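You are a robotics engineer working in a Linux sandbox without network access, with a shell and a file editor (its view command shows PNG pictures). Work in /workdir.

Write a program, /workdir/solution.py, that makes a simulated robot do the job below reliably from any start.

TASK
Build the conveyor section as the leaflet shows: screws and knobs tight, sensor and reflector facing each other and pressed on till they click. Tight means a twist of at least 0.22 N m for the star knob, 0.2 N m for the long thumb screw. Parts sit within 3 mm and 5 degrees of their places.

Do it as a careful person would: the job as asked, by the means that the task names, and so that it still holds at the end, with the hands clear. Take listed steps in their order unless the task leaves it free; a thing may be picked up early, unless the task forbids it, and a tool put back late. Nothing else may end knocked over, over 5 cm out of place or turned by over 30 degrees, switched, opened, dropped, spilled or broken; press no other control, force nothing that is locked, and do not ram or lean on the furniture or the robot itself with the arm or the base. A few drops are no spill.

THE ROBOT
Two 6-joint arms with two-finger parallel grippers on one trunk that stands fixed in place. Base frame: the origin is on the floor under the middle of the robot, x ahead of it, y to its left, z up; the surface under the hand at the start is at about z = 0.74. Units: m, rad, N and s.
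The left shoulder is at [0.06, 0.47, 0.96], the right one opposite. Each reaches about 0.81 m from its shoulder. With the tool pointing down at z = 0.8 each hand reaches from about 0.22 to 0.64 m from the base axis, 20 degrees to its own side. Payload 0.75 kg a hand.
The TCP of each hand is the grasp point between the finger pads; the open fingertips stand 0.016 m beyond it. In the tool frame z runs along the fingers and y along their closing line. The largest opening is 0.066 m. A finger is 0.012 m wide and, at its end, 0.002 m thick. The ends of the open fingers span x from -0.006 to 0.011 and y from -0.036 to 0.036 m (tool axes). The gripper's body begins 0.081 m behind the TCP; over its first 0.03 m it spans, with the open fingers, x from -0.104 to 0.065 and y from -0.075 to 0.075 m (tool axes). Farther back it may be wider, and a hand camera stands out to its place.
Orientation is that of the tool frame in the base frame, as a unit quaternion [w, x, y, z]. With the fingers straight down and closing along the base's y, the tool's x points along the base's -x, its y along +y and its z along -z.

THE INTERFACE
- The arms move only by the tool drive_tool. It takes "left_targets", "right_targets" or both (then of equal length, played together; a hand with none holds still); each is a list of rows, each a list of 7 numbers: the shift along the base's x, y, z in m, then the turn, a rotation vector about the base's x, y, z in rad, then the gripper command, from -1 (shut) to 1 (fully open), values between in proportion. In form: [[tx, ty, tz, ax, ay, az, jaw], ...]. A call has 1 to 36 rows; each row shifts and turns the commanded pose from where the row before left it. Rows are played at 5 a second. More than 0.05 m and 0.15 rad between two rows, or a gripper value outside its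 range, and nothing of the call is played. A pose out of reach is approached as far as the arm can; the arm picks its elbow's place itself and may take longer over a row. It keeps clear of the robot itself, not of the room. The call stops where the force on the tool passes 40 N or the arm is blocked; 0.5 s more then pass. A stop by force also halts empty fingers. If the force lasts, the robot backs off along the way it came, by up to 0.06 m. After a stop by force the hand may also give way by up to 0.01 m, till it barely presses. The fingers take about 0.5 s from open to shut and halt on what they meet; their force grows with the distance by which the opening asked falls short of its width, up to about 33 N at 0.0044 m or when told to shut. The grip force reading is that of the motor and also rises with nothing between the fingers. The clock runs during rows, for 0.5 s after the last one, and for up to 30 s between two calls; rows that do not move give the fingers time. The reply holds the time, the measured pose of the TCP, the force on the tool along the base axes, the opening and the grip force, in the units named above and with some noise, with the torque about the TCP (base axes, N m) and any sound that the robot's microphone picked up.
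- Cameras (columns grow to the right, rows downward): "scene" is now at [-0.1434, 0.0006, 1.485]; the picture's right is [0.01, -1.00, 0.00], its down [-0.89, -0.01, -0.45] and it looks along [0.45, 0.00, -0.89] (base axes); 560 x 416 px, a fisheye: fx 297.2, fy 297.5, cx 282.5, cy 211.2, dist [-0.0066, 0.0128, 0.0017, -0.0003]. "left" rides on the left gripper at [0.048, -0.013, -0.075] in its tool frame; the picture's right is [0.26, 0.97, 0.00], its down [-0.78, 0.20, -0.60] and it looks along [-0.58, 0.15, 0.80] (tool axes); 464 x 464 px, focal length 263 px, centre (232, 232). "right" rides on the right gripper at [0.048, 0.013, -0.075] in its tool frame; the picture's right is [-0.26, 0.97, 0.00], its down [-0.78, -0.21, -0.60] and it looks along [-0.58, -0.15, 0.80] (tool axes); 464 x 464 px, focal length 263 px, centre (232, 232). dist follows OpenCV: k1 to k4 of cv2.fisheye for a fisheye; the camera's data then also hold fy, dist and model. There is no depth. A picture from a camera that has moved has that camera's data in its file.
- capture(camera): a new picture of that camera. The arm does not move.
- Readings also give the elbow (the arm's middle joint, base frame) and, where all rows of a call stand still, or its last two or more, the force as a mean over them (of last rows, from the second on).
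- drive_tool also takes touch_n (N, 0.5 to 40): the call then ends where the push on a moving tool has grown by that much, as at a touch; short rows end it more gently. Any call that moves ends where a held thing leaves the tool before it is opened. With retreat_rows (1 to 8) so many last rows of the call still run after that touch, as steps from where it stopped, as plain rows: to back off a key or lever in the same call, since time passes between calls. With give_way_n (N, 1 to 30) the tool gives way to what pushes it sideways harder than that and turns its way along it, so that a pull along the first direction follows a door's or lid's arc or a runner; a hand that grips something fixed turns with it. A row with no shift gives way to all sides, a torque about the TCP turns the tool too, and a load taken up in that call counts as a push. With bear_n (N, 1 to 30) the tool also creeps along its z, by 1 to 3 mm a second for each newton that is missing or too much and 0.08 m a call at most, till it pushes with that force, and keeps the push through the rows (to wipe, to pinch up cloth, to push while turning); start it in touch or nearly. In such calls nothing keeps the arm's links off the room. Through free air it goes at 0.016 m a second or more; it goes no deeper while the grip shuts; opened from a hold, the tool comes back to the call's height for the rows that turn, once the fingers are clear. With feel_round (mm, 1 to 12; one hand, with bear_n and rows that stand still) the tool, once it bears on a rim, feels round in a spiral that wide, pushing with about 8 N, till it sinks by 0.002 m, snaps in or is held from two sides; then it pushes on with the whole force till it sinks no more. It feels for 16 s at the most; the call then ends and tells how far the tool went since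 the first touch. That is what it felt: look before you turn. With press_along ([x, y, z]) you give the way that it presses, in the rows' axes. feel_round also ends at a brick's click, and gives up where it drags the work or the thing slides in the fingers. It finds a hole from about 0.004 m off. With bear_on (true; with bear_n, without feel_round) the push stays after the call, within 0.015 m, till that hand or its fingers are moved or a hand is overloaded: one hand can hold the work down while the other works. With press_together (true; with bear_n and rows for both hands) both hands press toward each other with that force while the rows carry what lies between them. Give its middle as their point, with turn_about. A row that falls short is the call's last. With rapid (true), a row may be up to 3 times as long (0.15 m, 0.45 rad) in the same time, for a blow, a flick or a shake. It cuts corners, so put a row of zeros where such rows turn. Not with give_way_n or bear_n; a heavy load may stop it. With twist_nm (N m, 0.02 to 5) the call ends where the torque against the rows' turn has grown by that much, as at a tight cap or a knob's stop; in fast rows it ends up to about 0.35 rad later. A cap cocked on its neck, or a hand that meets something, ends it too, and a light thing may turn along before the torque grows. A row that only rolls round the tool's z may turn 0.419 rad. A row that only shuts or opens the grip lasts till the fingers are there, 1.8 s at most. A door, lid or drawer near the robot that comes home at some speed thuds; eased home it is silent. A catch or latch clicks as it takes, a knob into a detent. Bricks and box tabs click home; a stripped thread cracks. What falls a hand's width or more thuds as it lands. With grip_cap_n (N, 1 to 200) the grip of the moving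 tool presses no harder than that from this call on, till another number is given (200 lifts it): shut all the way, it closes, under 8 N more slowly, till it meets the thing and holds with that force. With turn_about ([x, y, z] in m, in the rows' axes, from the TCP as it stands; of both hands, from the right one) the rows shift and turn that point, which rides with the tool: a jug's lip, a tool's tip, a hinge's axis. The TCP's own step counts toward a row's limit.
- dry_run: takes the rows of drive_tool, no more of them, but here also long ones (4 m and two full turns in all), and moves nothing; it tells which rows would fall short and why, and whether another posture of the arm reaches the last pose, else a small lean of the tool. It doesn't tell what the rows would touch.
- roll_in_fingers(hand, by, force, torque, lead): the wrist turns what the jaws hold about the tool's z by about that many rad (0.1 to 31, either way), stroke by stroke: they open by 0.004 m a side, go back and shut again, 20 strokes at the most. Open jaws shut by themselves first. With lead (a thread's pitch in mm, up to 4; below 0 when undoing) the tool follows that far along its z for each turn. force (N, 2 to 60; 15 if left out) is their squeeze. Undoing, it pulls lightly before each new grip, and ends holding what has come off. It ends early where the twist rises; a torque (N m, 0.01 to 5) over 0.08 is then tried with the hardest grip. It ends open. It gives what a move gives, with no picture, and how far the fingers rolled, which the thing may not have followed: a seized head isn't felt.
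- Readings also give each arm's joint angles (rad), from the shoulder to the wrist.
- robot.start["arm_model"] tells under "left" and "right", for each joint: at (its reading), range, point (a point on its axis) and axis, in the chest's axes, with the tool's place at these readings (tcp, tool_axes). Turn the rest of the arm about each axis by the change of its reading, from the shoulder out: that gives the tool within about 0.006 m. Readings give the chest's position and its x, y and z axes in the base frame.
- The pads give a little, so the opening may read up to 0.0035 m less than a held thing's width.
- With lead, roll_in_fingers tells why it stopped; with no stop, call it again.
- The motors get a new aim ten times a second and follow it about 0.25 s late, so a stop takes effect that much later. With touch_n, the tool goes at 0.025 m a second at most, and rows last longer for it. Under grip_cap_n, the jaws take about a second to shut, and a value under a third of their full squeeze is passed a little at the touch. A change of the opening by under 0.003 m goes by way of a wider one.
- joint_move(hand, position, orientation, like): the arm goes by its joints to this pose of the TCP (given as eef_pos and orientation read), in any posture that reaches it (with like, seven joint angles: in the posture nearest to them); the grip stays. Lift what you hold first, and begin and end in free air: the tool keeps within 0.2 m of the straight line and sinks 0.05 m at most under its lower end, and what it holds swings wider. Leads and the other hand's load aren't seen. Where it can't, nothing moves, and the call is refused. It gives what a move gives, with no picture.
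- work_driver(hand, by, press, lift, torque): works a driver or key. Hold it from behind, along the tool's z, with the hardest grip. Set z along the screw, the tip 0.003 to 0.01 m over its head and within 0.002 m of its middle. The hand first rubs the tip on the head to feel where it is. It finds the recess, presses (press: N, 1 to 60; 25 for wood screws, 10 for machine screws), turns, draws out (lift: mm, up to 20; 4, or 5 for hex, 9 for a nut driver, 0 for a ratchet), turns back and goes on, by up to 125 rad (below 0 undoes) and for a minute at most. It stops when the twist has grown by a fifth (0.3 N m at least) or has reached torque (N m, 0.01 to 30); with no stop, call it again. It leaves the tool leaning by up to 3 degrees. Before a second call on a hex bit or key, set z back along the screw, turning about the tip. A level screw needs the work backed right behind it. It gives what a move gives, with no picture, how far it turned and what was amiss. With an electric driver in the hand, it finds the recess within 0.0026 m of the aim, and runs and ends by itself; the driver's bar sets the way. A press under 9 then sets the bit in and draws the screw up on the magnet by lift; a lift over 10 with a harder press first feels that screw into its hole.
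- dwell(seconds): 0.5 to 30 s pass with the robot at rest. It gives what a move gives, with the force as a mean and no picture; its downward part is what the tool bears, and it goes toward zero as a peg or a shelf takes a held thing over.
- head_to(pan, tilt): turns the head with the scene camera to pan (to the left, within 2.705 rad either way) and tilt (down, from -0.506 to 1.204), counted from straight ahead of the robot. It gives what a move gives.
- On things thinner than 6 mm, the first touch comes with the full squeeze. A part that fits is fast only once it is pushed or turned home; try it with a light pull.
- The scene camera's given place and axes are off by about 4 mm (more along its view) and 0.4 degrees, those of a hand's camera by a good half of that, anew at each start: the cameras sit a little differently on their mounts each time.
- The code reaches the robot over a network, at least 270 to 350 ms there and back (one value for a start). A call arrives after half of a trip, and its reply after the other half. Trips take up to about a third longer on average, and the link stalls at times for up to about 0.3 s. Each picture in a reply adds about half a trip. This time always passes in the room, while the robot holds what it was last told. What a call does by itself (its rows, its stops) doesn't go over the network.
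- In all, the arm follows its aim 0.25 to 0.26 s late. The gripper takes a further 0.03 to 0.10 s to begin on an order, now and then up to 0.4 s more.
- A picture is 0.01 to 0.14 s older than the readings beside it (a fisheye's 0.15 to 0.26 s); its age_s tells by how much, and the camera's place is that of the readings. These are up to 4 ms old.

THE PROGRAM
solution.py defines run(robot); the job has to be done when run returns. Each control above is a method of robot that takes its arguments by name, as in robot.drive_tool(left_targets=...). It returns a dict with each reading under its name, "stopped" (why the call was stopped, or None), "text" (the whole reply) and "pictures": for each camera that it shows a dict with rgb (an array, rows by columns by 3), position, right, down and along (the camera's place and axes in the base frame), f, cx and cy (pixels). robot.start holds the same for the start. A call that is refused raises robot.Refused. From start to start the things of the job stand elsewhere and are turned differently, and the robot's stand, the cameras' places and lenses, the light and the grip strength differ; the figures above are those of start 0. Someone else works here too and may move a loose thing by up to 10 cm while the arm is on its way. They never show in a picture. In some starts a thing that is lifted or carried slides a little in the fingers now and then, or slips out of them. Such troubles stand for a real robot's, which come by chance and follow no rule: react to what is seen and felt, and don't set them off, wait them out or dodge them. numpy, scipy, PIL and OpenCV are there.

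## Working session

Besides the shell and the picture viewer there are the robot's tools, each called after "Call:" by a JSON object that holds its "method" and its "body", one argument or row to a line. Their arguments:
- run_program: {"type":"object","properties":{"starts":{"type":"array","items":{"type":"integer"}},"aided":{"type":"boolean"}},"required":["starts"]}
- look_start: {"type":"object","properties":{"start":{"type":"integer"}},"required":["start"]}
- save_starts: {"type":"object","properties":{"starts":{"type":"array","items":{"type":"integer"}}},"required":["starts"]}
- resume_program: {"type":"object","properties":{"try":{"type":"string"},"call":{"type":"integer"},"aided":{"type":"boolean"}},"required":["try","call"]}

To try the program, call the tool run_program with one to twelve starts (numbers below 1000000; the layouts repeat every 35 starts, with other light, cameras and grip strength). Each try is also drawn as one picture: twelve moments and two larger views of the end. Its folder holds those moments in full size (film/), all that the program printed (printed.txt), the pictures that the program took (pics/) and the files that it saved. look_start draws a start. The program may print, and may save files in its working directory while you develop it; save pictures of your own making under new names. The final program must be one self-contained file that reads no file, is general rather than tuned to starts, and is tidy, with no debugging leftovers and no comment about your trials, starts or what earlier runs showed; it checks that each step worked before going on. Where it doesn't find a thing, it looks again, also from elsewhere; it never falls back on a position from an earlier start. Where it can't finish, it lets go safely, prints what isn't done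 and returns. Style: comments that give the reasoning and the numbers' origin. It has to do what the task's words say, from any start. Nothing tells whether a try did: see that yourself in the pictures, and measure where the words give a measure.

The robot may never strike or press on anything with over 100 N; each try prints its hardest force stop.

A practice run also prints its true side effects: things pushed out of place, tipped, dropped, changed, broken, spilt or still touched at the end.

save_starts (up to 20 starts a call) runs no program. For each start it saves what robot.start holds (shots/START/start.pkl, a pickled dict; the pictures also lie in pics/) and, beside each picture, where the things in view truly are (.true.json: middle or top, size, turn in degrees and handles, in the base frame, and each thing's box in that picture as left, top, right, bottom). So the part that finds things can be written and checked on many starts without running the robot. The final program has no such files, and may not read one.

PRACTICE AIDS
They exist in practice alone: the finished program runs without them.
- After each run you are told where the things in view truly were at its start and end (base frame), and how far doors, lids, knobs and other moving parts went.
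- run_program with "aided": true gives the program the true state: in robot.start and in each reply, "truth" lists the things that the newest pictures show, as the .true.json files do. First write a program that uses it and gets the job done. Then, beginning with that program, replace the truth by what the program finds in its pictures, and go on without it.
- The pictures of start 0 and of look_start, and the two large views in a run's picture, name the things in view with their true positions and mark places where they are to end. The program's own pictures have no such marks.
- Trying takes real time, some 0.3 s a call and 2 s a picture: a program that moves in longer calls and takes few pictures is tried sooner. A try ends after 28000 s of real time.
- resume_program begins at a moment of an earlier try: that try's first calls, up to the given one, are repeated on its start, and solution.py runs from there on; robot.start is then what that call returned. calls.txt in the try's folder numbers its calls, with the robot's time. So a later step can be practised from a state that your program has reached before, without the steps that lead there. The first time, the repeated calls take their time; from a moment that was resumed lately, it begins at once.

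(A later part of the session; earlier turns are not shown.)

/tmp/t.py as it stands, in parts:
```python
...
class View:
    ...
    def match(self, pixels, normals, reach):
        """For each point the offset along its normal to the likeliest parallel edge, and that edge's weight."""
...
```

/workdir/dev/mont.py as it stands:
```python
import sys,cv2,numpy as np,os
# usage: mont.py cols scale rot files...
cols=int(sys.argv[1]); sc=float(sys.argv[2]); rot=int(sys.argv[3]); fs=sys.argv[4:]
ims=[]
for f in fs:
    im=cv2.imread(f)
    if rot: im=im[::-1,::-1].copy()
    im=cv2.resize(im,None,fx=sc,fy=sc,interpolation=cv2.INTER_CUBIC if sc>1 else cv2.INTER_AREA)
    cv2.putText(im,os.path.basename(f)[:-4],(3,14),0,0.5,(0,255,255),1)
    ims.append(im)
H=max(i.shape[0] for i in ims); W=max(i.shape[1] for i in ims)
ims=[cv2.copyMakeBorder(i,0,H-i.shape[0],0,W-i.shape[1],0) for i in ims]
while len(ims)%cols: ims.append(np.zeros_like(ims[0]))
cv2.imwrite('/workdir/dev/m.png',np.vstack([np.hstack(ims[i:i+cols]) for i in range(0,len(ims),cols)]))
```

View /workdir/dev/m.png

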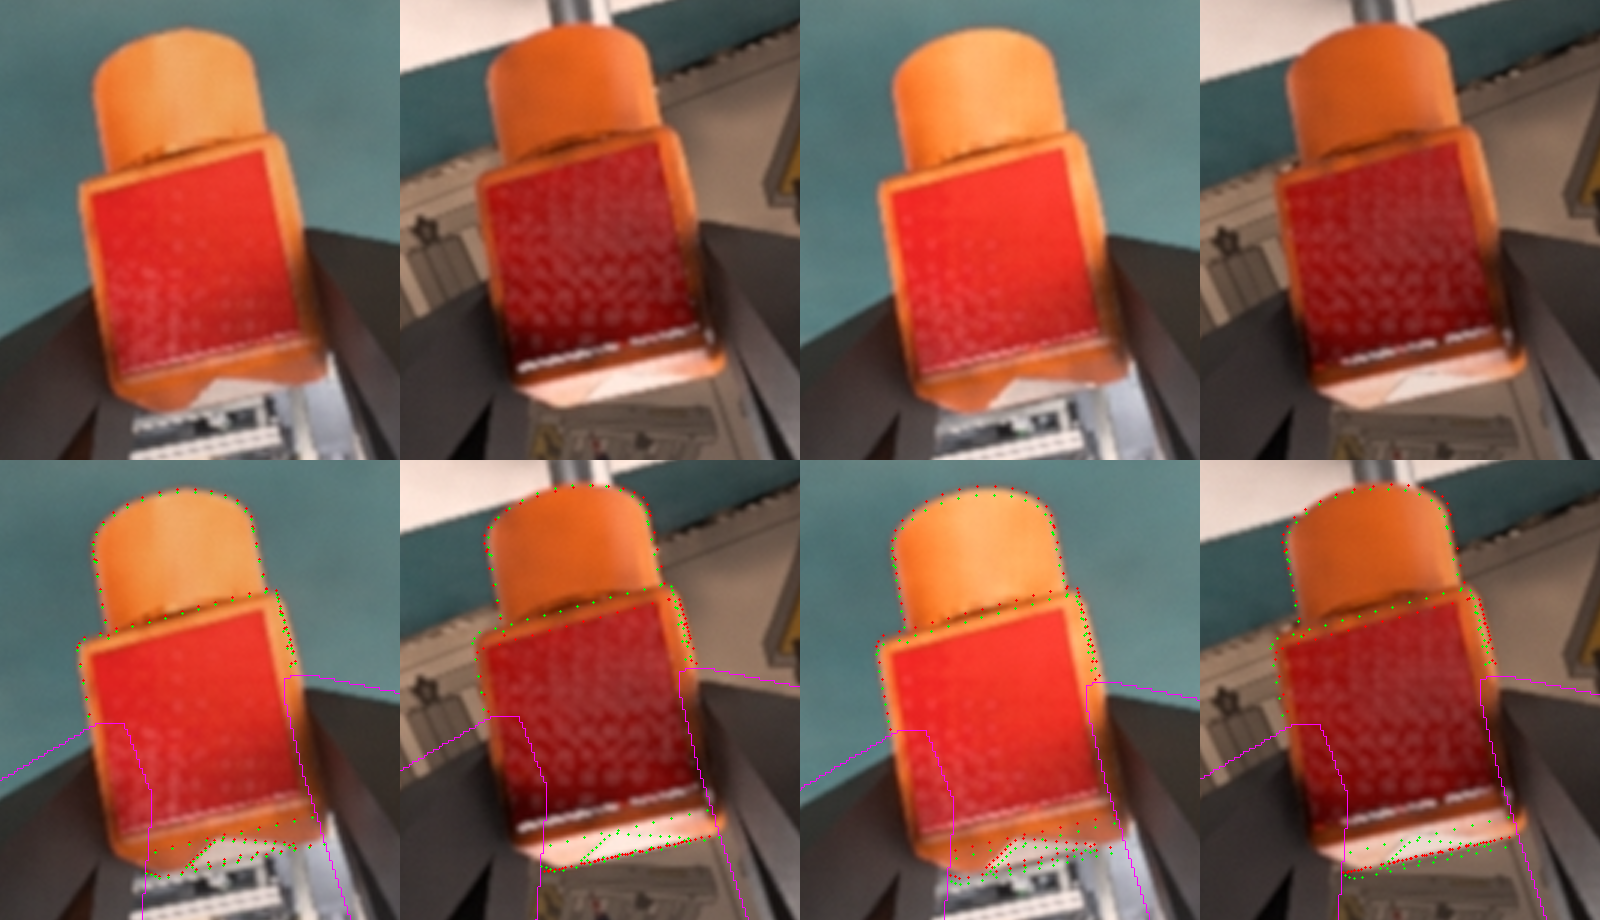

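```bash
cd /workdir; cat > /tmp/l.py <<'E'
import glob,re
for f in sorted(glob.glob('runs/0[23][0-9]_start*/log.txt')):
    L=open(f).read().split('\n')
    for i,l in enumerate(L):
        m=re.match(r'\s+slid\? ([\d.]+) ([\d.]+) (\d+) (.*)',l)
        if m and float(m[2])>float(m[1])+0.09:
            print(f[5:-8],m[1],m[2],m[3],m[4],'|',' '.join(L[i+1].split()[1:6]))
E
python3 /tmp/l.py
```

```text
024_start10 0.47 0.62 113 [ 0.5  0.3 -1.6  0.7  0.9  0.2] | p34 held end stop right
025_start10 0.38 0.55 117 [ 1.6  0.5 -2.3  0.5  1.7  0.3] | p28 held end stop right
025_start10 0.64 0.75 85 [-3.2 -0.1 -0.1  0.  -0.1 -0.1] | p34 held roller left score
025_start10 0.40 0.54 85 [-1.2 -0.4 10.1  0.   0.3 -0.2] | p35 held roller left score
025_start10 0.36 0.54 84 [-2.  -0.4 10.7  0.   0.3 -0. ] | p45 held roller left score
025_start10 0.32 0.54 80 [ -2.2  -0.2  -2.5  -0.  -10.5  -0.4] | p71 held roller left score
025_start10 0.46 0.73 76 [-0.8  0.3 -4.3 -0.   5.4  0.2] | p72 held roller left score
025_start10 0.40 0.61 79 [-1.3 -0.6 15.1 -0.   1.4  0.1] | p88 held roller left score
025_start5 0.58 0.69 90 [-0.2 -0.2  2.4 -0.   2.   0.3] | p28 held reflector right score
025_start5 0.53 0.68 90 [-0.4  0.6  0.5 -0.  -1.6  0.9] | p29 held reflector right score
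025_start8 0.59 0.69 102 [-0.6  0.   1.8 -0.1  0.8 -0.7] | p29 held reflector left score
026_start10 0.03 0.21 114 [ 8.5 -0.3 -4.4  0.   3.7 -0.1] | p30 held light sensor right
026_start10 0.51 0.65 114 [ 0.6  0.2 -1.9  0.7  1.   0.3] | p41 held end stop right
026_start10 0.63 0.74 75 [-0.3  0.1 -1.4 -0.   0.5  0.1] | p100 held roller right score
026_start10 0.57 0.77 80 [ 0.  -0.1  1.8 -0.   0.5  0.2] | p128 held roller right score
026_start10 0.21 0.78 76 [ 0.3 -0.1  3.5 -0.   0.4 -0.1] | p149 held roller left score
027_start4 0.76 0.91 159 [-1.1 -0.4 -1.7 -0.1  0.2  0. ] | p23 held guide rail left
027_start9 0.53 0.69 134 [ 1.7 -0.3  0.6  0.7 -0.6 -0.1] | p44 held end stop right
027_start9 0.66 0.78 109 [ 1.5 -1.3  0.2  0.   1.8 -1.1] | p72 held thumb screw right
028_start0 0.54 0.68 149 [ 0.8 -0.3 -0.6  1.1 -0.9  0.1] | p42 held end stop right
028_start1 0.70 0.80 160 [ 0.4 -0.7 -2.9 -0.1  0.5 -0.1] | p31 held guide rail left
028_start1 0.59 0.69 137 [ 1.1  0.4 -0.1  0.2 -0.4 -0.2] | p45 held end stop right
028_start1 0.59 0.70 136 [ 1.2  0.4 -0.   0.3 -0.8 -0.3] | p46 held end stop right
028_start13 0.45 0.57 150 [-0.3 -0.7 -0.9  0.9 -2.  -0.8] | p30 held end stop right
028_start13 0.48 0.64 162 [-0.4 -0.2 -1.8  0.9  0.1  0.2] | p31 held end stop right
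028_start2 0.54 0.64 116 [ 2.7 -2.7 -2.   0.1  2.9 -2.4] | p47 held thumb screw right
028_start2 0.55 0.65 87 [ 1.4  0.4 -2.6  0.   1.5  1. ] | p56 held thumb screw right
028_start2 0.57 0.66 97 [ 0.5 -0.7 -1.  -0.  -0.5 -0.8] | p60 held thumb screw left
030_start37 0.25 0.63 129 [  5.8  -0.1  -1.9  -0.4   1.1 -25. ] | p52 held star knob left
030_start38 0.42 0.62 125 [  4.3  -0.4  -1.7   0.   -0.1 -27. ] | p50 held star knob left
030_start38 0.11 0.25 118 [  6.8  -0.1  -2.7   1.9  -3.  -63. ] | p63 held star knob left
030_start38 0.40 0.63 123 [-0.1 -0.   2.1  0.2  3.9 -8.9] | p64 held star knob left
030_start38 0.44 0.60 100 [-1.3 -0.1  2.5 -0.   3.6 -0.8] | p80 held reflector left score
030_start38 0.53 0.63 100 [-0.1  0.1 -1.7 -0.1 -2.8  0.2] | p81 held reflector left score
030_start42 0.46 0.78 164 [-1.9 -0.3  4.9  0.   1.2  0.1] | p22 held guide rail left
030_start42 0.69 0.79 160 [-1.5 -0.3  1.   0.   0.2 -0. ] | p31 held guide rail left
030_start42 0.58 0.82 160 [-1.2 -0.2  1.2 -0.1  1.1  0.1] | p34 held guide rail left
030_start42 0.21 0.48 132 [  4.9  -0.1  -0.3  -0.3   1.4 -25.7] | p55 held star knob left
030_start42 0.20 0.48 131 [  4.1   0.1   0.2  -0.1   0.3 -25.9] | p68 held star knob left
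030_start42 0.37 0.63 89 [-2.7 -0.2  4.6  0.  -0.7 -0.2] | p77 held light sensor right
030_start42 0.55 0.70 53 [ -7.4  -0.1  -2.9  -0.  -12.8   0.8] | p95 held reflector left score
030_start42 0.57 0.69 52 [ -7.4  -0.1  -2.9  -0.1 -12.9   0.7] | p97 held reflector left score
030_start47 0.27 0.83 158 [-0.3 -0.   5.9 -0.   0.4  0.2] | p48 held guide rail left
030_start47 0.17 0.72 117 [ 6.4 -0.4 -1.2  0.   1.  -0.3] | p60 held star knob left
030_start47 0.34 0.48 115 [  2.7   0.1  -4.  -13.4  -0.7 -12.3] | p70 held star knob right
030_start47 0.29 0.66 128 [  4.4  -0.5  -0.6  -0.1   1.3 -25.4] | p73 held star knob left
030_start47 0.62 0.72 71 [ 0.7 -0.3  2.9  0.   2.1 -0.1] | p98 held light sensor right
031_start106 0.49 0.64 91 [-2.7  0.1  4.  -0.   1.7  0.6] | p66 held reflector right score
031_start106 0.54 0.69 87 [-1.8 -0.   3.3  0.1  0.7 -0.3] | p72 held light sensor right
031_start107 0.71 0.81 81 [-5.1  0.2  1.   0.   1.8 -0.6] | p19 held roller left score
031_start107 0.54 0.73 83 [-6.2  0.3  0.9  0.   1.5 -0.7] | p37 held roller left score
031_start107 0.39 0.62 78 [ 6.7 -0.2 -1.   0.   1.1  1.4] | p40 held roller left score
031_start107 0.25 0.72 78 [-0.9 -0.1 -0.8 -0.  -5.8 -0. ] | p44 held roller left score
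031_start107 0.47 0.73 81 [-2.5  0.1 -1.   0.   1.  -0.5] | p52 held roller left score
031_start107 0.17 0.30 116 [ 0.9  0.1 -5.3  0.   3.1 -0.7] | p74 held star knob right
031_start107 0.50 0.63 101 [-0.4 -1.2  3.7 -0.  -2.2 -0.7] | p80 held thumb screw right
031_start107 0.59 0.81 87 [-2.1 -0.5  2.  -0.   1.6 -0.4] | p92 held light sensor right
031_start108 0.47 0.61 94 [0.  0.6 1.6 0.1 2.8 0.1] | p56 held light sensor left
031_start109 0.57 0.67 89 [-0.6 -1.1  1.3  0.  -2.8 -0.8] | p53 held thumb screw right
031_start110 0.38 0.69 82 [ 0.2 -0.1 -0.2  0.   5.3 -0.5] | p32 held roller left score
031_start110 0.16 0.30 95 [ 2.3  0.4  9.8  0.  -3.5 -0.6] | p51 held roller right score
031_start110 0.18 0.28 103 [-3.7  0.7  3.1 -0.  -0.4 -0. ] | p52 held roller right score
031_start110 0.18 0.29 104 [-5.4  0.5  3.  -0.   0.2  0.1] | p54 held roller right score
031_start110 0.28 0.55 121 [-0.1 -2.  -2.5  0.   0.4 -0.1] | p66 held light sensor right
031_start110 0.33 0.43 92 [-0.9 -1.   1.   0.  -3.3  0. ] | p72 held thumb screw right
031_start110 0.33 0.46 91 [ -2.1  -1.4   7.7  -0.  -13.3  -0.5] | p78 held thumb screw right
031_start110 0.25 0.39 138 [-3.2 -0.5  2.7  0.2 -6.1 -0.6] | p84 held end stop right
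031_start110 0.21 0.41 89 [-0.8 -0.3 -4.5  0.  -6.7  0.2] | p90 held reflector right score
031_start110 0.20 0.36 119 [ 6.3 -1.  -3.2  0.  -1.1  0.4] | p96 held star knob right
031_start110 0.27 0.41 115 [ 7.3 -0.3 -7.9  0.   3.1  1.4] | p120 held guide rail right
031_start111 0.52 0.63 119 [ 0.9 -0.7 -0.2  0.2 -1.7 -0.6] | p23 held end stop right
031_start111 0.51 0.69 96 [-0.3 -1.2  5.3  0.1 -4.4 -1.2] | p47 held thumb screw left
031_start111 0.35 0.85 79 [ 5.5 -0.3 -3.9  0.  -2.7 -0.5] | p80 held roller left score
031_start111 0.75 0.88 159 [-2.3 -0.   1.6 -0.5  0.4  0.1] | p98 held guide rail left
031_start70 0.45 0.87 72 [ 1.2  0.2  0.6 -0.   0.9 -0.6] | p71 held roller left score
031_start70 0.67 0.78 111 [-0.6 -1.4 -1.1  0.1 -1.3 -1.2] | p106 held thumb screw right
031_start70 0.61 0.72 91 [ 0.3 -0.5 -1.3  0.   1.5 -0.1] | p109 held thumb screw right
031_start70 0.74 0.85 160 [-2.1 -0.3  0.8  0.6  0.3 -0.2] | p132 held guide rail left
031_start70 0.77 0.87 161 [-2.1 -0.3  0.7  0.6  0.3 -0.2] | p133 held guide rail left
031_start70 0.15 0.33 118 [ 3.2 -0.5  0.5  0.  -6.6  0.5] | p171 held star knob left
031_start70 0.50 0.61 116 [ 3.4  0.6 -2.  -0.   6.5 -0.1] | p173 held star knob left
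031_start70 0.33 0.47 116 [ 3.5  0.6 -1.6 -0.   7.1 -0.1] | p175 held star knob left
031_start70 0.24 0.57 116 [ 3.8  0.1 -0.2 -0.   0.  -0.2] | p183 held star knob left
031_start70 0.22 0.39 122 [ 3.3 -0.  -0.  -0.1 -1.2 -0.4] | p196 held star knob right
031_start70 0.19 0.51 116 [ 5.   0.2 -0.5  0.   0.2  0.9] | p200 held star knob left
031_start70 0.84 0.93 76 [-1.9 -0.3  1.5 -0.   0.1  0.3] | p213 held reflector right score
031_start70 0.47 0.85 74 [ -8.6   0.   -2.7  -0.1 -11.6   0.1] | p215 held reflector right score
031_start70 0.65 0.88 73 [ -8.9  -0.1  -2.8  -0.1 -12.1  -0.1] | p225 held reflector right score
031_start70 0.79 0.89 67 [ 7.7  0.2  3.2 -0.  12.3 -0.1] | p229 held reflector right score
031_start70 0.80 0.91 69 [ 7.6  0.1  3.6 -0.  12.2  0. ] | p231 held reflector right score
031_start70 0.81 0.91 69 [ 7.5  0.1  3.6 -0.  12.3 -0.1] | p235 held reflector right score
031_start70 0.65 0.87 72 [ -9.1  -0.1  -3.1  -0.1 -12.3   0.3] | p241 held reflector right score
031_start70 0.79 0.89 71 [ 7.6  0.1  3.5  0.  12.2 -0.1] | p247 held reflector right score
031_start70 0.33 0.86 80 [-1.9 -0.3  0.9 -0.  -0.2  0.6] | p257 held reflector right score
031_start70 0.62 0.73 92 [-0.7 -0.4  2.6 -0.2  1.   0. ] | p265 held light sensor right
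031_start74 0.74 0.85 155 [-0.6 -0.2 -2.1  0.2 -0.2  0. ] | p20 held guide rail left
031_start74 0.74 0.84 155 [-0.6 -0.2 -2.1  0.2 -0.2  0. ] | p21 held guide rail left
031_start74 0.50 0.65 110 [-0.4  1.1 -2.3 -0.2  0.6  2.1] | p101 held thumb screw right
031_start74 0.48 0.72 112 [ 1.6  0.6 -3.7 -0.   8.7 -0.2] | p174 held reflector right score
031_start74 0.48 0.71 112 [ 2.   0.8 -2.9 -0.   9.1  0.2] | p190 held reflector right score
031_start74 0.46 0.59 119 [ 0.1 -0.6  8.2  0.   2.9 -0.3] | p192 held reflector right score
031_start78 0.44 0.54 96 [-0.9 -0.1  2.4  0.   0.2 -0.1] | p34 held reflector left score
031_start80 0.58 0.82 93 [ 0.4 -0.6  3.2  0.   1.7 -0.1] | p28 held light sensor right
031_start80 0.42 0.75 138 [ 1.8 -0.4 -0.5  0.9  0.1  0.1] | p40 held end stop right
031_start80 0.63 0.75 74 [ 2.6 -0.1 -1.3 -0.   0.5  0.1] | p121 held roller right score
031_start80 0.58 0.71 134 [ 0.9 -0.3 -0.8  0.9 -0.2  0.1] | p139 held end stop right
031_start80 0.37 0.88 74 [ 4.2 -1.3 -8.5  0.   6.3 -1.3] | p150 held thumb screw right
031_start80 0.59 0.78 90 [-0.3 -0.   3.2 -0.  -4.1  0.1] | p192 held thumb screw right
031_start80 0.60 0.75 94 [ 1.4  1.7  1.5 -0.1 -3.6  1.7] | p212 held thumb screw right
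031_start80 0.57 0.78 87 [ 0.7  0.6  0.6 -0.  -2.8  0.7] | p228 held thumb screw right
031_start90 0.79 0.89 158 [ 0.6  0.1  2.  -0.3  0.3 -0.1] | p27 held guide rail right
031_start90 0.59 0.69 131 [-0.9  0.4 -1.  -0.6  0.7  0.1] | p32 held end stop right
031_start90 0.37 0.82 81 [-1.2 -0.   0.2  0.   3.1 -0.4] | p38 held roller left score
031_start90 0.28 0.83 77 [-0.1  0.   0.2  0.   3.7 -0.4] | p40 held roller left score
031_start90 0.77 0.87 76 [-0.3  0.1 -1.4  0.   0.2  0.2] | p66 held roller right score
031_start90 0.27 0.82 75 [-1.2  0.  -2.1 -0.   0.4  0. ] | p106 held roller right score
031_start90 0.23 0.79 77 [ 1.8 -0.1  2.3  0.  -0.   0.1] | p115 held roller left score
031_start90 0.52 0.67 109 [-0.3 -0.7 -2.2  0.   1.1 -0.2] | p136 held thumb screw right
031_start90 0.40 0.68 99 [ 4.7  1.4 -8.3 -0.2  8.2  1.4] | p147 held thumb screw right
031_start90 0.24 0.70 118 [ 4.2  0.  -0.1  0.  -0.2  0.1] | p197 held star knob right
031_start99 0.50 0.62 143 [-0.5  0.4  3.3  0.1  1.8 -0. ] | p92 held end stop right
031_start99 0.41 0.51 96 [-2.3 -0.2  6.5  0.  -1.2 -0. ] | p130 held thumb screw right
031_start99 0.42 0.64 90 [ 2.3  0.4 -3.5 -0.   4.   0.7] | p134 held thumb screw right
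031_start99 0.19 0.54 121 [ 4.7 -0.3  0.3 -0.  -1.4 -0.3] | p198 held star knob left
031_start99 0.22 0.60 118 [ 5.3 -0.4 -1.5 -0.   0.2  0. ] | p201 held star knob left
031_start99 0.49 0.68 106 [ 1.4 -0.4  1.5 -0.   2.8 -0.4] | p210 held reflector right score
031_start99 0.59 0.71 96 [-0.3 -0.   3.3 -0.1 -0.1  0.4] | p220 held light sensor right
```

```bash
cd /workdir; grep -n -i "trouble" runs/031_start78/log.txt runs/031_start80/log.txt runs/031_start70/log.txt runs/031_start90/log.txt runs/031_start99/log.txt; sed -n '/fitting the end stop/,$p' runs/031_start80/log.txt | grep -v "slid?" | head -120
```

```text
runs/031_start78/log.txt:243:TROUBLE fitting the roller 6 the roller is no longer where it was
runs/031_start78/log.txt:246:TROUBLE fitting the roller 6 neither hand can bring the roller to its place
runs/031_start78/log.txt:270:TROUBLE fitting the roller 1 neither hand can bring the roller to its place
runs/031_start78/log.txt:273:TROUBLE fitting the roller 1 neither hand can bring the roller to its place
runs/031_start78/log.txt:276:TROUBLE fitting the roller 1 neither hand can bring the roller to its place
runs/031_start78/log.txt:279:TROUBLE fitting the roller 1 neither hand can bring the roller to its place
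runs/031_start80/log.txt:120:TROUBLE bringing the frame near the roller is no longer where it was
runs/031_start80/log.txt:379:TROUBLE fitting the far thumb screw the thumb screw is no longer where it was
runs/031_start80/log.txt:534:TROUBLE fitting the far thumb screw the thumb screw would not go into its place
runs/031_start80/log.txt:600:TROUBLE fitting the far thumb screw the thumb screw would not go into its place
runs/031_start80/log.txt:666:TROUBLE fitting the far thumb screw the thumb screw would not go into its place
runs/031_start70/log.txt:251:TROUBLE fitting the end stop the end stop came to lie 2.5 mm off its holes
runs/031_start70/log.txt:395:TROUBLE fitting the near rail the guide rail is no longer where it was
runs/031_start70/log.txt:485:TROUBLE fitting the far star knob the star knob has slid off the wrist's axis
runs/031_start70/log.txt:645:TROUBLE fitting the reflector the reflector did not click
runs/031_start70/log.txt:711:TROUBLE fitting the reflector the reflector would not go into its place
runs/031_start70/log.txt:777:TROUBLE fitting the reflector the reflector would not go into its place
runs/031_start99/log.txt:72:TROUBLE bringing the frame near the guide rail is no longer where it was
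runs/031_start99/log.txt:246:TROUBLE fitting the end stop the end stop came to lie 3.3 mm off its holes
runs/031_start99/log.txt:266:TROUBLE fitting the end stop the end stop came to lie 2.6 mm off its holes
runs/031_start99/log.txt:546:TROUBLE fitting the near star knob the star knob has slid off the wrist's axis
== checkpoint 454 fitting the end stop t=908
 916.7 p134 end stop right score 0.74 n 264 [ 0.1  1.4  0.8 -0.2  0.   0.4]
plan end stop right 0.02 0 24
 921.2 p135 end stop right score 0.74 n 186 [-0.3 -0.9  0.2 -0.3  0.1 -0.3]
  grip 11.4 of 12.0 [ 0.1  0.1 -0.2  0.1 -0.2 -0.2]
 931.4 p136 held end stop right score 0.68 n 135 [-0.9  0.3  0.6 -0.6  0.4 -0.2]
 936.7 p137 held end stop right score 0.68 n 135 [-0.9 -0.2  0.6 -0.7  0.2 -0.2]
 936.7 p138 frame right score 0.92 n 15 [ 0.1  0.1  0.  -0.  -0.   0. ]
  align [ 0.4  0.6 -7.7 -0.1 -0.3  0.3] lean 1
 940.2 p139 held end stop right score 0.71 n 134 [-0.9 -0.3  0.8 -0.9 -0.1 -0.2]
 940.2 p140 frame right score 0.93 n 15 [ 0.1  0.2  0.  -0.1 -0.   0. ]
  align [-0.1  1.2 -5.6  0.2  0.2  0.2] lean 1
   peck 0 [0. 0.] [ 0.3  0.3 -0.8  0.1 -0.2  0. ]
 955.2 p141 frame right score 0.58 n 560 [ 0.4  0.4 -0.3 -0.2 -0.1 -0. ]
 955.2 p142 seated end stop right score 0.76 n 218 [ 1.2  0.4 -0.4 -0.3  0.   0.3]
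  stop off 1.3
== checkpoint 481 fitting the far thumb screw t=955
 961.3 p143 thumb screw right score 0.67 n 146 [-2.   2.   0.6 -0.4 -0.3 -0.7]
plan thumb screw right 3.73 -52 37
 969.1 p144 thumb screw right score 0.64 n 149 [-1.9 -0.5  0.3  0.1  0.1  0.1]
  grip 24.5 of 25.0 [ 0.3  0.  -0.7  0.1 -0.2 -0.3]
 977.2 p145 held thumb screw right score 0.69 n 112 [-0.  -0.1  0.4  0.  -0.2 -0.3]
 986.3 p146 held thumb screw right score 0.82 n 77 [-0.   0.1 -0.1  0.1 -0.3 -0.2]
 986.3 p147 frame right score 0.00 n 0 [0. 0. 0. 0. 0. 0.]
  align [  0.3  -1.3 -14.6  -0.4  -0.1   0.1] lean 52
 989.4 p148 held thumb screw right score 0.84 n 76 [-0.1  0.2 -0.1  0.1 -0.2 -0.2]
 989.4 p149 frame right score 0.00 n 0 [0. 0. 0. 0. 0. 0.]
  align [  1.5   1.2 -11.5   0.3  -0.5  -0.1] lean 52
   peck 0 [0. 0.] [ 0.9 -0.3  7.  -0.4 -0.6  0.3]
   peck 1 [-0.5  0. ] [ 0.4  0.3  6.9 -0.1 -0.3  0.2]
   peck 2 [-0.75 -0.25] [-0.4  0.3  6.8 -0.2 -0.4  0.2]
   peck 3 [-0.5 -1. ] [-0.  -1.7  6.6 -0.1 -0.4  0.3]
   peck 4 [-1.25 -0.5 ] [-1.7  2.1  6.8 -0.1 -0.4  0.5]
   peck 5 [-1.25 -0.5 ] [-1.3 -2.3  6.4 -0.3 -0.5  0.2]
   peck 6 [-1.25 -0.5 ] [-0.1 -1.1  6.4 -0.1 -0.8  0.2]
   peck 7 [-1.5  -0.25] [-3.1  0.3  6.1 -0.5 -0.6  0.5]
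   peck 8 [-1.25 -0.25] [-1.7 -0.8  6.1 -0.1 -0.5  0.1]
   peck 9 [0.25 1.5 ] [ 0.4  0.3  6.1 -0.4 -0.4  0.3]
1019.1 p150 held thumb screw right score 0.88 n 74 [-7.6  5.6  1.9  3.6  5.2  0.8]
1019.1 p151 frame right score 0.00 n 0 [0. 0. 0. 0. 0. 0.]
  align [  6.4  -7.3 -18.5  -3.8  -5.3  -0.8] lean 59
1022.5 p152 held thumb screw right score 0.89 n 69 [-0.1  0.  -0.  -0.   0.   0. ]
1022.5 p153 frame right score 0.00 n 0 [0. 0. 0. 0. 0. 0.]
  align [  0.4   0.  -11.5  -0.2  -0.   -0.3] lean 59
   peck 0 [0. 0.] [ 2.   0.4  7.5  0.2 -1.  -0. ]
   peck 1 [0. 0.] [-0.3  0.1  1.9 -0.2 -0.2  0.4]
  down [ 0.9  0.   0.1 -0.1 -0.1 -0. ] [-4.1 -5.1  2.7]
1036.0 p154 frame right score 0.66 n 17 [-0.8 -0.4 -0.  -0.  -0.  -0.1]
1036.0 p155 seated thumb screw right score 0.20 n 93 [ 0.8  0.3  0.1 -0.6  0.8 -0. ]
1041.8 p156 frame right score 0.72 n 147 [-0.2 -0.4  0.1 -0.  -0.1  0.1]
1041.8 p157 seated thumb screw right score 0.22 n 86 [-0.7  0.1  0.  -0.1  0.2 -0. ]
1043.8 p158 frame right score 0.68 n 270 [-0.1  0.   0.2 -0.1 -0.   0. ]
1043.8 p159 seated thumb screw right score 0.25 n 85 [-1.4  0.1  0.   0.9 -1.4  0. ]
1045.7 p160 stock right score 0.00 n 0 None
   merit 0.01 thumb screw [ 0.47 -0.2 ] score 0.22
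TROUBLE fitting the far thumb screw the thumb screw is no longer where it was
== checkpoint 535 looking for the thumb screw t=1054
guess thumb screw [ 0.59 -0.36] 0.52
1064.1 p161 stock right score 0.00 n 0 None
   merit 0.14 thumb screw [ 0.82 -0.16] score 0.34
guess thumb screw [0.55 0.22] 0.51
1072.8 p162 stock left score 0.00 n 0 None
   merit 0.12 thumb screw [0.76 0.25] score 0.28
guess thumb screw [0.6  0.26] 0.53
1075.9 p163 stock left score 0.00 n 0 None
   merit 0.46 thumb screw [0.84 0.23] score 0.41
guess thumb screw [ 0.49 -0.34] 0.44
1084.4 p164 stock right score 0.00 n 0 None
   merit 0.06 thumb screw [ 0.81 -0.16] score 0.34
guess thumb screw [0.5  0.31] 0.62
1092.5 p165 stock left score 0.00 n 0 None
   merit 0.00 thumb screw [0.73 0.21] score 0.93
guess thumb screw [0.62 0.22] 0.65
1096.8 p166 stock left score 0.00 n 0 None
   merit 0.06 thumb screw [0.73 0.24] score 0.24
guess thumb screw [0.39 0.32] 0.59
1101.7 p167 stock left score 0.00 n 0 None
   merit 0.04 thumb screw [0.69 0.23] score 0.24
guess thumb screw [ 0.59 -0.36] 0.51
1114.8 p168 stock right score 0.00 n 0 None
   merit 0.25 thumb screw [ 0.84 -0.15] score 0.25
guess thumb screw [0.55 0.22] 0.51
1124.9 p169 stock left score 0.00 n 0 None
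   merit 0.04 thumb screw [0.6  0.26] score 0.31
guess thumb screw [0.6  0.26] 0.54
1128.6 p170 stock left score 0.00 n 0 None
   merit 0.02 thumb screw [0.6  0.27] score 0.49
guess thumb screw [0.62 0.22] 0.67
1132.4 p171 stock left score 0.00 n 0 None
   merit 0.14 thumb screw [0.85 0.26] score 0.50
guess thumb screw [ 0.49 -0.34] 0.44
1142.7 p172 stock right score 0.00 n 0 None
   merit 0.14 thumb screw [ 0.8  -0.16] score 0.33
guess thumb screw [0.46 0.32] 0.60
1152.1 p173 stock left score 0.00 n 0 None
   merit 0.11 thumb screw [0.52 0.33] score 0.30
guess thumb screw [0.5  0.31] 0.62
1155.4 p174 stock left score 0.00 n 0 None
   merit 0.02 thumb screw [0.56 0.33] score 0.32
sweep 0.33 -0.5 ['thumb screw']
1162.8 p175 stock right score 0.00 n 0 None
sweep 0.48 -0.5 ['thumb screw']
1166.0 p176 stock right score 0.00 n 0 None
   merit 0.01 thumb screw [ 0.46 -0.42] score 0.24
sweep 0.63 -0.5 ['thumb screw']
1170.1 p177 stock right score 0.00 n 0 None
sweep 0.33 -0.3 ['thumb screw']
1174.3 p178 stock right score 0.00 n 0 None
   merit 1.15 thumb screw [ 0.53 -0.29] score 0.50
sweep 0.48 -0.3 ['thumb screw']
1178.2 p179 stock right score 0.00 n 0 None
   merit 0.03 thumb screw [ 0.39 -0.17] score 0.39
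sweep 0.63 -0.3 ['thumb screw']
1182.5 p180 stock right score 0.00 n 0 None
   merit 0.08 thumb screw [ 0.82 -0.15] score 0.38
sweep 0.33 -0.1 ['thumb screw']
1187.3 p181 stock right score 0.00 n 0 None
   merit 0.00 thumb screw [ 0.45 -0.06] score 0.15
sweep 0.48 -0.1 ['thumb screw']
1191.4 p182 stock right score 0.00 n 0 None
```

```bash
cd /workdir; D=runs/031_start80/v; python3 dev/mont.py 4 0.45 0 $D/142.jpg $D/148.jpg $D/150.jpg $D/152.jpg $D/155.jpg $D/157.jpg $D/159.jpg $D/160.jpg; sed -n '/^1191.4/,$p' runs/031_start80/log.txt | grep -v "slid?\|stock\|sweep\|merit\|guess\|frame right" | head -70
```

```text
== checkpoint 609 fitting the far thumb screw t=1226
1235.0 p190 thumb screw right score 0.50 n 158 [ 0.2  0.3 -1.3 -0.2  0.4  0.6]
plan thumb screw right 5.89 -76 37
1238.3 p191 thumb screw right score 0.52 n 130 [ 0.1  0.1 -0.8  0.4 -0.9 -0.2]
  grip 24.4 of 25.0 [-0.   0.2 -0.1  0.  -0.   0. ]
1245.4 p192 held thumb screw right score 0.78 n 90 [-0.1  0.3 -3.2  1.8 -3.7 -0.5]
1251.8 p193 held thumb screw right score 0.77 n 89 [ 0.1 -0.1 -0.  -0.1  0.  -0. ]
1258.1 p195 held thumb screw right score 0.72 n 90 [ 0.  -0.   0.1 -0.   0.   0. ]
1265.1 p197 held thumb screw right score 0.85 n 89 [ 0.2 -0.2 -0.1 -0.1 -0.  -0. ]
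  align [ -0.8   0.9 -14.1   0.5   0.4   0.1] lean 72
1268.3 p199 held thumb screw right score 0.85 n 89 [ 0.2 -0.2 -0.1 -0.1 -0.  -0. ]
  align [ -1.6   0.  -12.3   0.1   0.2  -0.1] lean 72
   peck 0 [0. 0.] [ 1.2 -0.2  7.8  0.5 -0.3 -0.2]
   peck 1 [-0.25  0.  ] [-2.4  0.9  7.5  0.2  0.1  0.3]
   peck 2 [-0.25  0.  ] [ 1.8 -2.5  7.5  0.7 -0.  -0.1]
   peck 3 [-0.25  0.  ] [-0.8  0.2  7.6  0.1  0.1  0.3]
   peck 4 [ 0.   -0.75] [-0.1 -1.2  7.5  0.4 -0.2  0.1]
   peck 5 [0.25 0.75] [ 0.   2.6  7.6  0.1 -0.2  0.1]
   peck 6 [0.25 0.75] [ 1.3  0.4  7.6  0.4  0.  -0.1]
   peck 7 [0. 1.] [-1.1  2.4  7.5  0.  -0.2  0.3]
   peck 8 [0.   0.75] [-0.1  1.7  7.6  0.3 -0.6 -0.1]
   peck 9 [0.   0.25] [ 0.2 -1.2  7.5  0.2  0.   0.1]
1298.4 p201 held thumb screw right score 0.80 n 88 [-1.5 -0.3  0.1 -0.5  1.1 -0.3]
  align [ -0.2   1.8 -16.1   0.3  -1.    0.1] lean 71
1301.8 p203 held thumb screw right score 0.81 n 88 [-1.4 -0.3  0.1 -0.5  1.1 -0.3]
  align [ -0.1  -0.5 -12.5   0.2   0.2  -0.2] lean 71
   peck 0 [0. 0.] [0.4 0.4 7.8 0.4 0.  0.3]
   peck 1 [-0.5 -0.5] [ 1.5 -2.1  7.7  0.2  0.1 -0.1]
   peck 2 [-0.5 -0.5] [-1.4  0.8  7.7  0.2  0.2  0.1]
   peck 3 [-0.25 -0.75] [ 0.4 -0.8  7.5  0.1  0.1  0. ]
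   peck 4 [-0.75 -0.5 ] [-0.7 -1.6  7.5  0.2  0.2  0.2]
   peck 5 [-0.75 -0.25] [-1.5 -0.4  7.6  0.1  0.1  0.3]
   peck 6 [0.   1.25] [ 0.7  2.6  7.5  0.2 -0.1  0.2]
   peck 7 [1.5  0.25] [ 1.3 -1.5  7.4  0.1  0.3 -0.1]
   peck 8 [1.5  0.25] [1.8 2.8 7.6 0.1 0.2 0.5]
   peck 9 [1.5  0.25] [0.6 1.2 7.7 0.3 0.3 0.1]
1331.5 p205 held thumb screw right score 0.77 n 89 [-1.4 -0.1  0.1 -0.4  1.1 -0.3]
  align [  1.3  -0.6 -13.6  -0.2  -0.4  -0.4] lean 71
1334.8 p207 held thumb screw right score 0.78 n 89 [-1.4 -0.1  0.1 -0.3  1.1 -0.3]
  align [ -0.2   0.5 -12.6  -0.    0.    0.2] lean 71
   peck 0 [0. 0.] [ 0.1 -0.5  7.3  0.5  0.2 -0.2]
   peck 1 [-0.25  0.75] [-0.5  1.7  7.5  0.2  0.1  0.4]
   peck 2 [0.75 0.5 ] [ 2.1  0.4  7.5  0.2 -0.1 -0.1]
   peck 3 [-0.75  0.25] [-1.  -0.3  7.4  0.2  0.2 -0.1]
   peck 4 [0.5  0.75] [ 1.2  2.8  7.4  0.1 -0.5  0.3]
   peck 5 [0.5  0.75] [ 1.5  1.2  7.5  0.3 -0.2  0. ]
   peck 6 [0.25 0.5 ] [-0.1  0.   7.5  0.3 -0.3 -0.1]
   peck 7 [ 1. -1.] [ 0.5 -1.1  7.5  0.4 -0.2 -0. ]
   peck 8 [-1.25  0.75] [-1.4  1.2  7.6 -0.1  0.2  0.2]
   peck 9 [0.5 1. ] [0.1 0.6 7.5 0.4 0.1 0.1]
TROUBLE fitting the far thumb screw the thumb screw would not go into its place
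   tug 7.7 [ 8.6  1.6 -4.8]
1377.1 p209 held thumb screw right score 0.70 n 89 [ 0.   0.9 -0.8  0.1 -0.4 -0.7]
  set down [ 1.   2.9 -3.6  7.8 -2.  -0.4]
== checkpoint 695 fitting the far thumb screw t=1387
1389.6 p210 thumb screw right score 0.51 n 157 [ 0.   0.8 -0.3  0.3 -0.5  0.8]
plan thumb screw right 5.74 -76 37
1393.1 p211 thumb screw right score 0.60 n 130 [ 0.2  0.1 -1.9  0.3 -0.6 -0.3]
  grip 25.0 of 25.0 [ 0.8 -0.   1.1  0.   0.  -0.2]
1402.3 p212 held thumb screw right score 0.75 n 94 [-2.2  1.  -1.2  1.5 -3.1 -2. ]
1408.8 p213 held thumb screw right score 0.78 n 95 [ 0.2 -0.  -0.  -0.  -0.   0. ]
  align [ -0.7   1.4 -12.4   0.9  -0.3   0.3] lean 72
1412.0 p215 held thumb screw right score 0.78 n 95 [ 0.2 -0.  -0.  -0.  -0.   0. ]
  align [  0.6   0.7 -11.2   0.1  -0.1  -0. ] lean 72
   peck 0 [0. 0.] [ 0.7 -0.1  7.7  0.   0.1  0.2]
   peck 1 [-0.75  0.  ] [-0.4  0.2  7.3 -0.2 -0.1 -0.1]
   peck 2 [-0.5 -1. ] [ 0.  -3.   7.5  0.1  0.2  0. ]
   peck 3 [-0.5 -1. ] [-0.5 -0.2  7.6 -0.   0.3  0.2]
   peck 4 [0.5  1.25] [-0.7  1.4  7.5 -0.2  0.1  0.3]
   peck 5 [ 0.25 -1.25] [ 1.4 -2.1  7.5 -0.2  0.4  0.1]
```

View /workdir/dev/m.png

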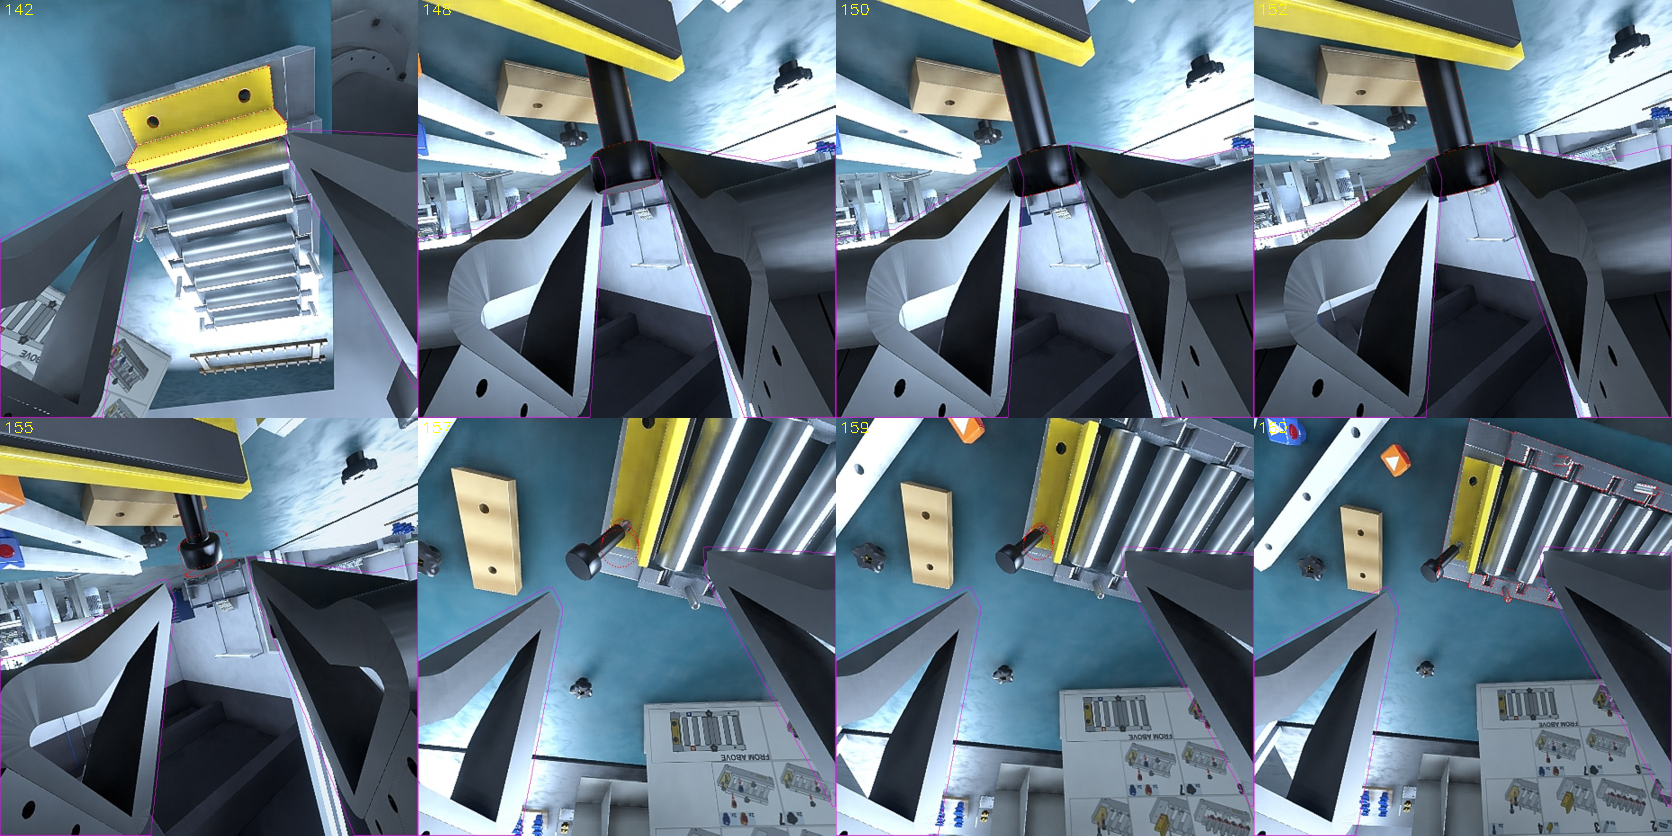

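```bash
cd /workdir; for d in runs/0[23][0-9]_start*; do n=$(grep -c "held .*score" $d/log.txt 2>/dev/null); g=$(grep -c "  grip " $d/log.txt 2>/dev/null); s=$(grep -h "TROUBLE.*slipped" $d/log.txt 2>/dev/null | wc -l); i=$(grep -c INJECT $d/log.txt 2>/dev/null); echo -n "${d#runs/}:g$g,s$s,i$i  "; done; echo; grep -h "TROUBLE.*slipp" runs/02[4-9]_*/log.txt runs/030*/log.txt; sed -n '225,280p' runs/031_start78/log.txt | grep -v "slid?"
```

```text
020_start0:g0,s0,i0  021_start0:g1,s0,i0  022_start0:g3,s0,i0  023_start36:g0,s0,i0  023_start37:g0,s0,i0  023_start42:g0,s0,i0  023_start43:g0,s0,i0  023_start44:g0,s0,i0  023_start55:g0,s0,i0  023_start57:g0,s0,i0  023_start59:g0,s0,i0  023_start62:g0,s0,i0  023_start66:g0,s0,i0  024_start10:g3,s0,i0  024_start5:g0,s0,i0  025_start10:g10,s0,i0  025_start2:g1,s0,i0  025_start5:g7,s0,i0  025_start8:g2,s0,i0  026_start10:g20,s1,i0  026_start9:g0,s0,i0  027_start3:g5,s0,i0  027_start4:g2,s0,i0  027_start9:g6,s0,i0  028_start0:g12,s2,i0  028_start1:g6,s0,i0  028_start13:g5,s0,i0  028_start15:g6,s0,i0  028_start2:g8,s0,i0  028_start6:g7,s0,i0  028_start9:g5,s0,i0  029_start15:g0,s0,i0  030_start37:g6,s0,i0  030_start38:g12,s0,i0  030_start39:g0,s0,i0  030_start42:g12,s0,i0  030_start43:g0,s0,i0  030_start45:g0,s0,i0  030_start47:g11,s0,i0  030_start55:g0,s0,i0  031_start106:g13,s0,i11  031_start107:g14,s0,i10  031_start108:g13,s0,i13  031_start109:g13,s0,i11  031_start110:g16,s0,i12  031_start111:g14,s0,i13  031_start70:g24,s0,i0  031_start74:g20,s0,i0  031_start78:g10,s0,i0  031_start80:g19,s0,i0  031_start90:g23,s0,i0  031_start99:g23,s0,i0  
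TROUBLE fitting the roller 2 the roller slipped out of the fingers
TROUBLE fitting the far thumb screw the thumb screw slipped out of the fingers
TROUBLE fitting the near rail the guide rail slipped out of the fingers
 620.0 p82 held roller left score 0.65 n 82 [ 0.5  0.1  0.4  0.  -0.   0. ]
 620.0 p83 frame left score 0.69 n 51 [ 0.1  0.2 -0.4  0.1 -0.1  0. ]
  align [  0.   -2.9 -19.2  -0.5  -0.2   0.1] lean 0
 622.9 p84 held roller left score 0.67 n 82 [ 0.5  0.1  0.4  0.  -0.   0. ]
 622.9 p85 frame left score 0.63 n 60 [-0.1 -0.  -0.4  0.2 -0.1 -0. ]
  align [ -0.5  -0.4 -19.5  -0.   -0.3  -0. ] lean 0
   peck 0 [0. 0.] [-0.4  1.   5.6  0.4  0.3  0. ]
  down [ 0.2 -0.   0.2  0.2  0.1  0.1] [1.  0.1 7.5]
 634.4 p86 frame left score 0.68 n 141 [ 0.1 -0.  -0.4  0.2 -0.1 -0. ]
 634.4 p87 seated roller left score 0.77 n 106 [-0.4  0.5  1.1 -0.   1.1  0.1]
== checkpoint 326 fitting the roller 6 t=634
 639.0 p88 roller left score 0.45 n 146 [ 0.7 -0.3  0.3  0.1 -0.   0.5]
shift roller [0.56 0.11 0.75] 90 left 6.57 49
 655.3 p89 roller left score 0.03 n 84 [ 3.1 -3.7 -0.4 -0.   0.   1.7]
 659.2 p90 stock left score 0.00 n 0 None
   merit 1.64 roller [0.81 0.39] score 0.41
   merit 0.00 roller [0.84 0.4 ] score 0.18
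TROUBLE fitting the roller 6 the roller is no longer where it was
== checkpoint 341 fitting the roller 6 t=667
 670.0 p91 roller left score 0.37 n 156 [ 6.1 -2.3 -8.3 -0.   0.  -2.1]
TROUBLE fitting the roller 6 neither hand can bring the roller to its place
== checkpoint 347 fitting the roller 6 t=677
 687.1 p92 frame left score 0.59 n 700 [ 0.5 -1.3  0.5 -0.1 -0.   0. ]
 687.1 p93 roller left score 0.36 n 133 [-0.6 -0.3  0.1 -0.   0.  -0.1]
plan roller left 0.46 0 40
 692.1 p94 frame left score 0.38 n 161 [ 0.1 -0.2  0.1  0.1 -0.   0. ]
 692.1 p95 roller left score 0.37 n 104 [ 0.2 -0.7 -0.   0.  -0.  -0. ]
  grip 26.3 of 28.0 [ 1.8  2.7 -0.3  0.1 -0.   0.2]
 699.5 p96 held roller left score 0.56 n 80 [ 0.3 -0.2  0.3  0.  -0.2  0.3]
 704.2 p97 held roller left score 0.67 n 81 [ 0.4  0.2  0.1  0.  -0.3  0.1]
 704.2 p98 frame left score 0.76 n 83 [ 0.   0.4 -0.2  0.1 -0.1 -0. ]
  align [  1.2  -0.3 -22.3  -0.2  -0.1   0.1] lean 12
 707.1 p99 held roller left score 0.59 n 81 [ 0.4  0.1  0.3  0.  -0.2  0.2]
 707.1 p100 frame left score 0.78 n 79 [-0.1  0.2 -0.1  0.1  0.  -0.1]
  align [ -0.6  -0.9 -17.8  -0.1  -0.2  -0.3] lean 12
   peck 0 [0. 0.] [-0.4  0.6  4.9  0.3  0.3 -0.1]
  down [ 0.9 -0.7 -0.1 -0.2  0.  -0. ] [ 0.3 -0.8  6.5]
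 718.6 p101 frame left score 0.77 n 141 [-0.3  0.4 -0.   0.1 -0.  -0. ]
 718.6 p102 seated roller left score 0.70 n 110 [-0.8 -0.9  1.3 -0.   0.9  0. ]
== checkpoint 371 fitting the roller 1 t=719
 723.9 p103 roller left score 0.35 n 156 [ 1.1 -0.3 -0.   0.  -0.   2.4]
TROUBLE fitting the roller 1 neither hand can bring the roller to its place
== checkpoint 377 fitting the roller 1 t=731
 739.6 p104 roller left score 0.34 n 156 [-1.1  0.   0.  -0.   0.  -2.4]
TROUBLE fitting the roller 1 neither hand can bring the roller to its place
== checkpoint 383 fitting the roller 1 t=747
 755.0 p105 roller left score 0.36 n 156 [ 1.  -0.3 -0.1 -0.   0.   2.3]
TROUBLE fitting the roller 1 neither hand can bring the roller to its place
== checkpoint 389 fitting the roller 1 t=762
 770.7 p106 roller left score 0.37 n 156 [ 0.1 -0.1  0.1 -0.   0.  -0. ]
TROUBLE fitting the roller 1 neither hand can bring the roller to its place
```

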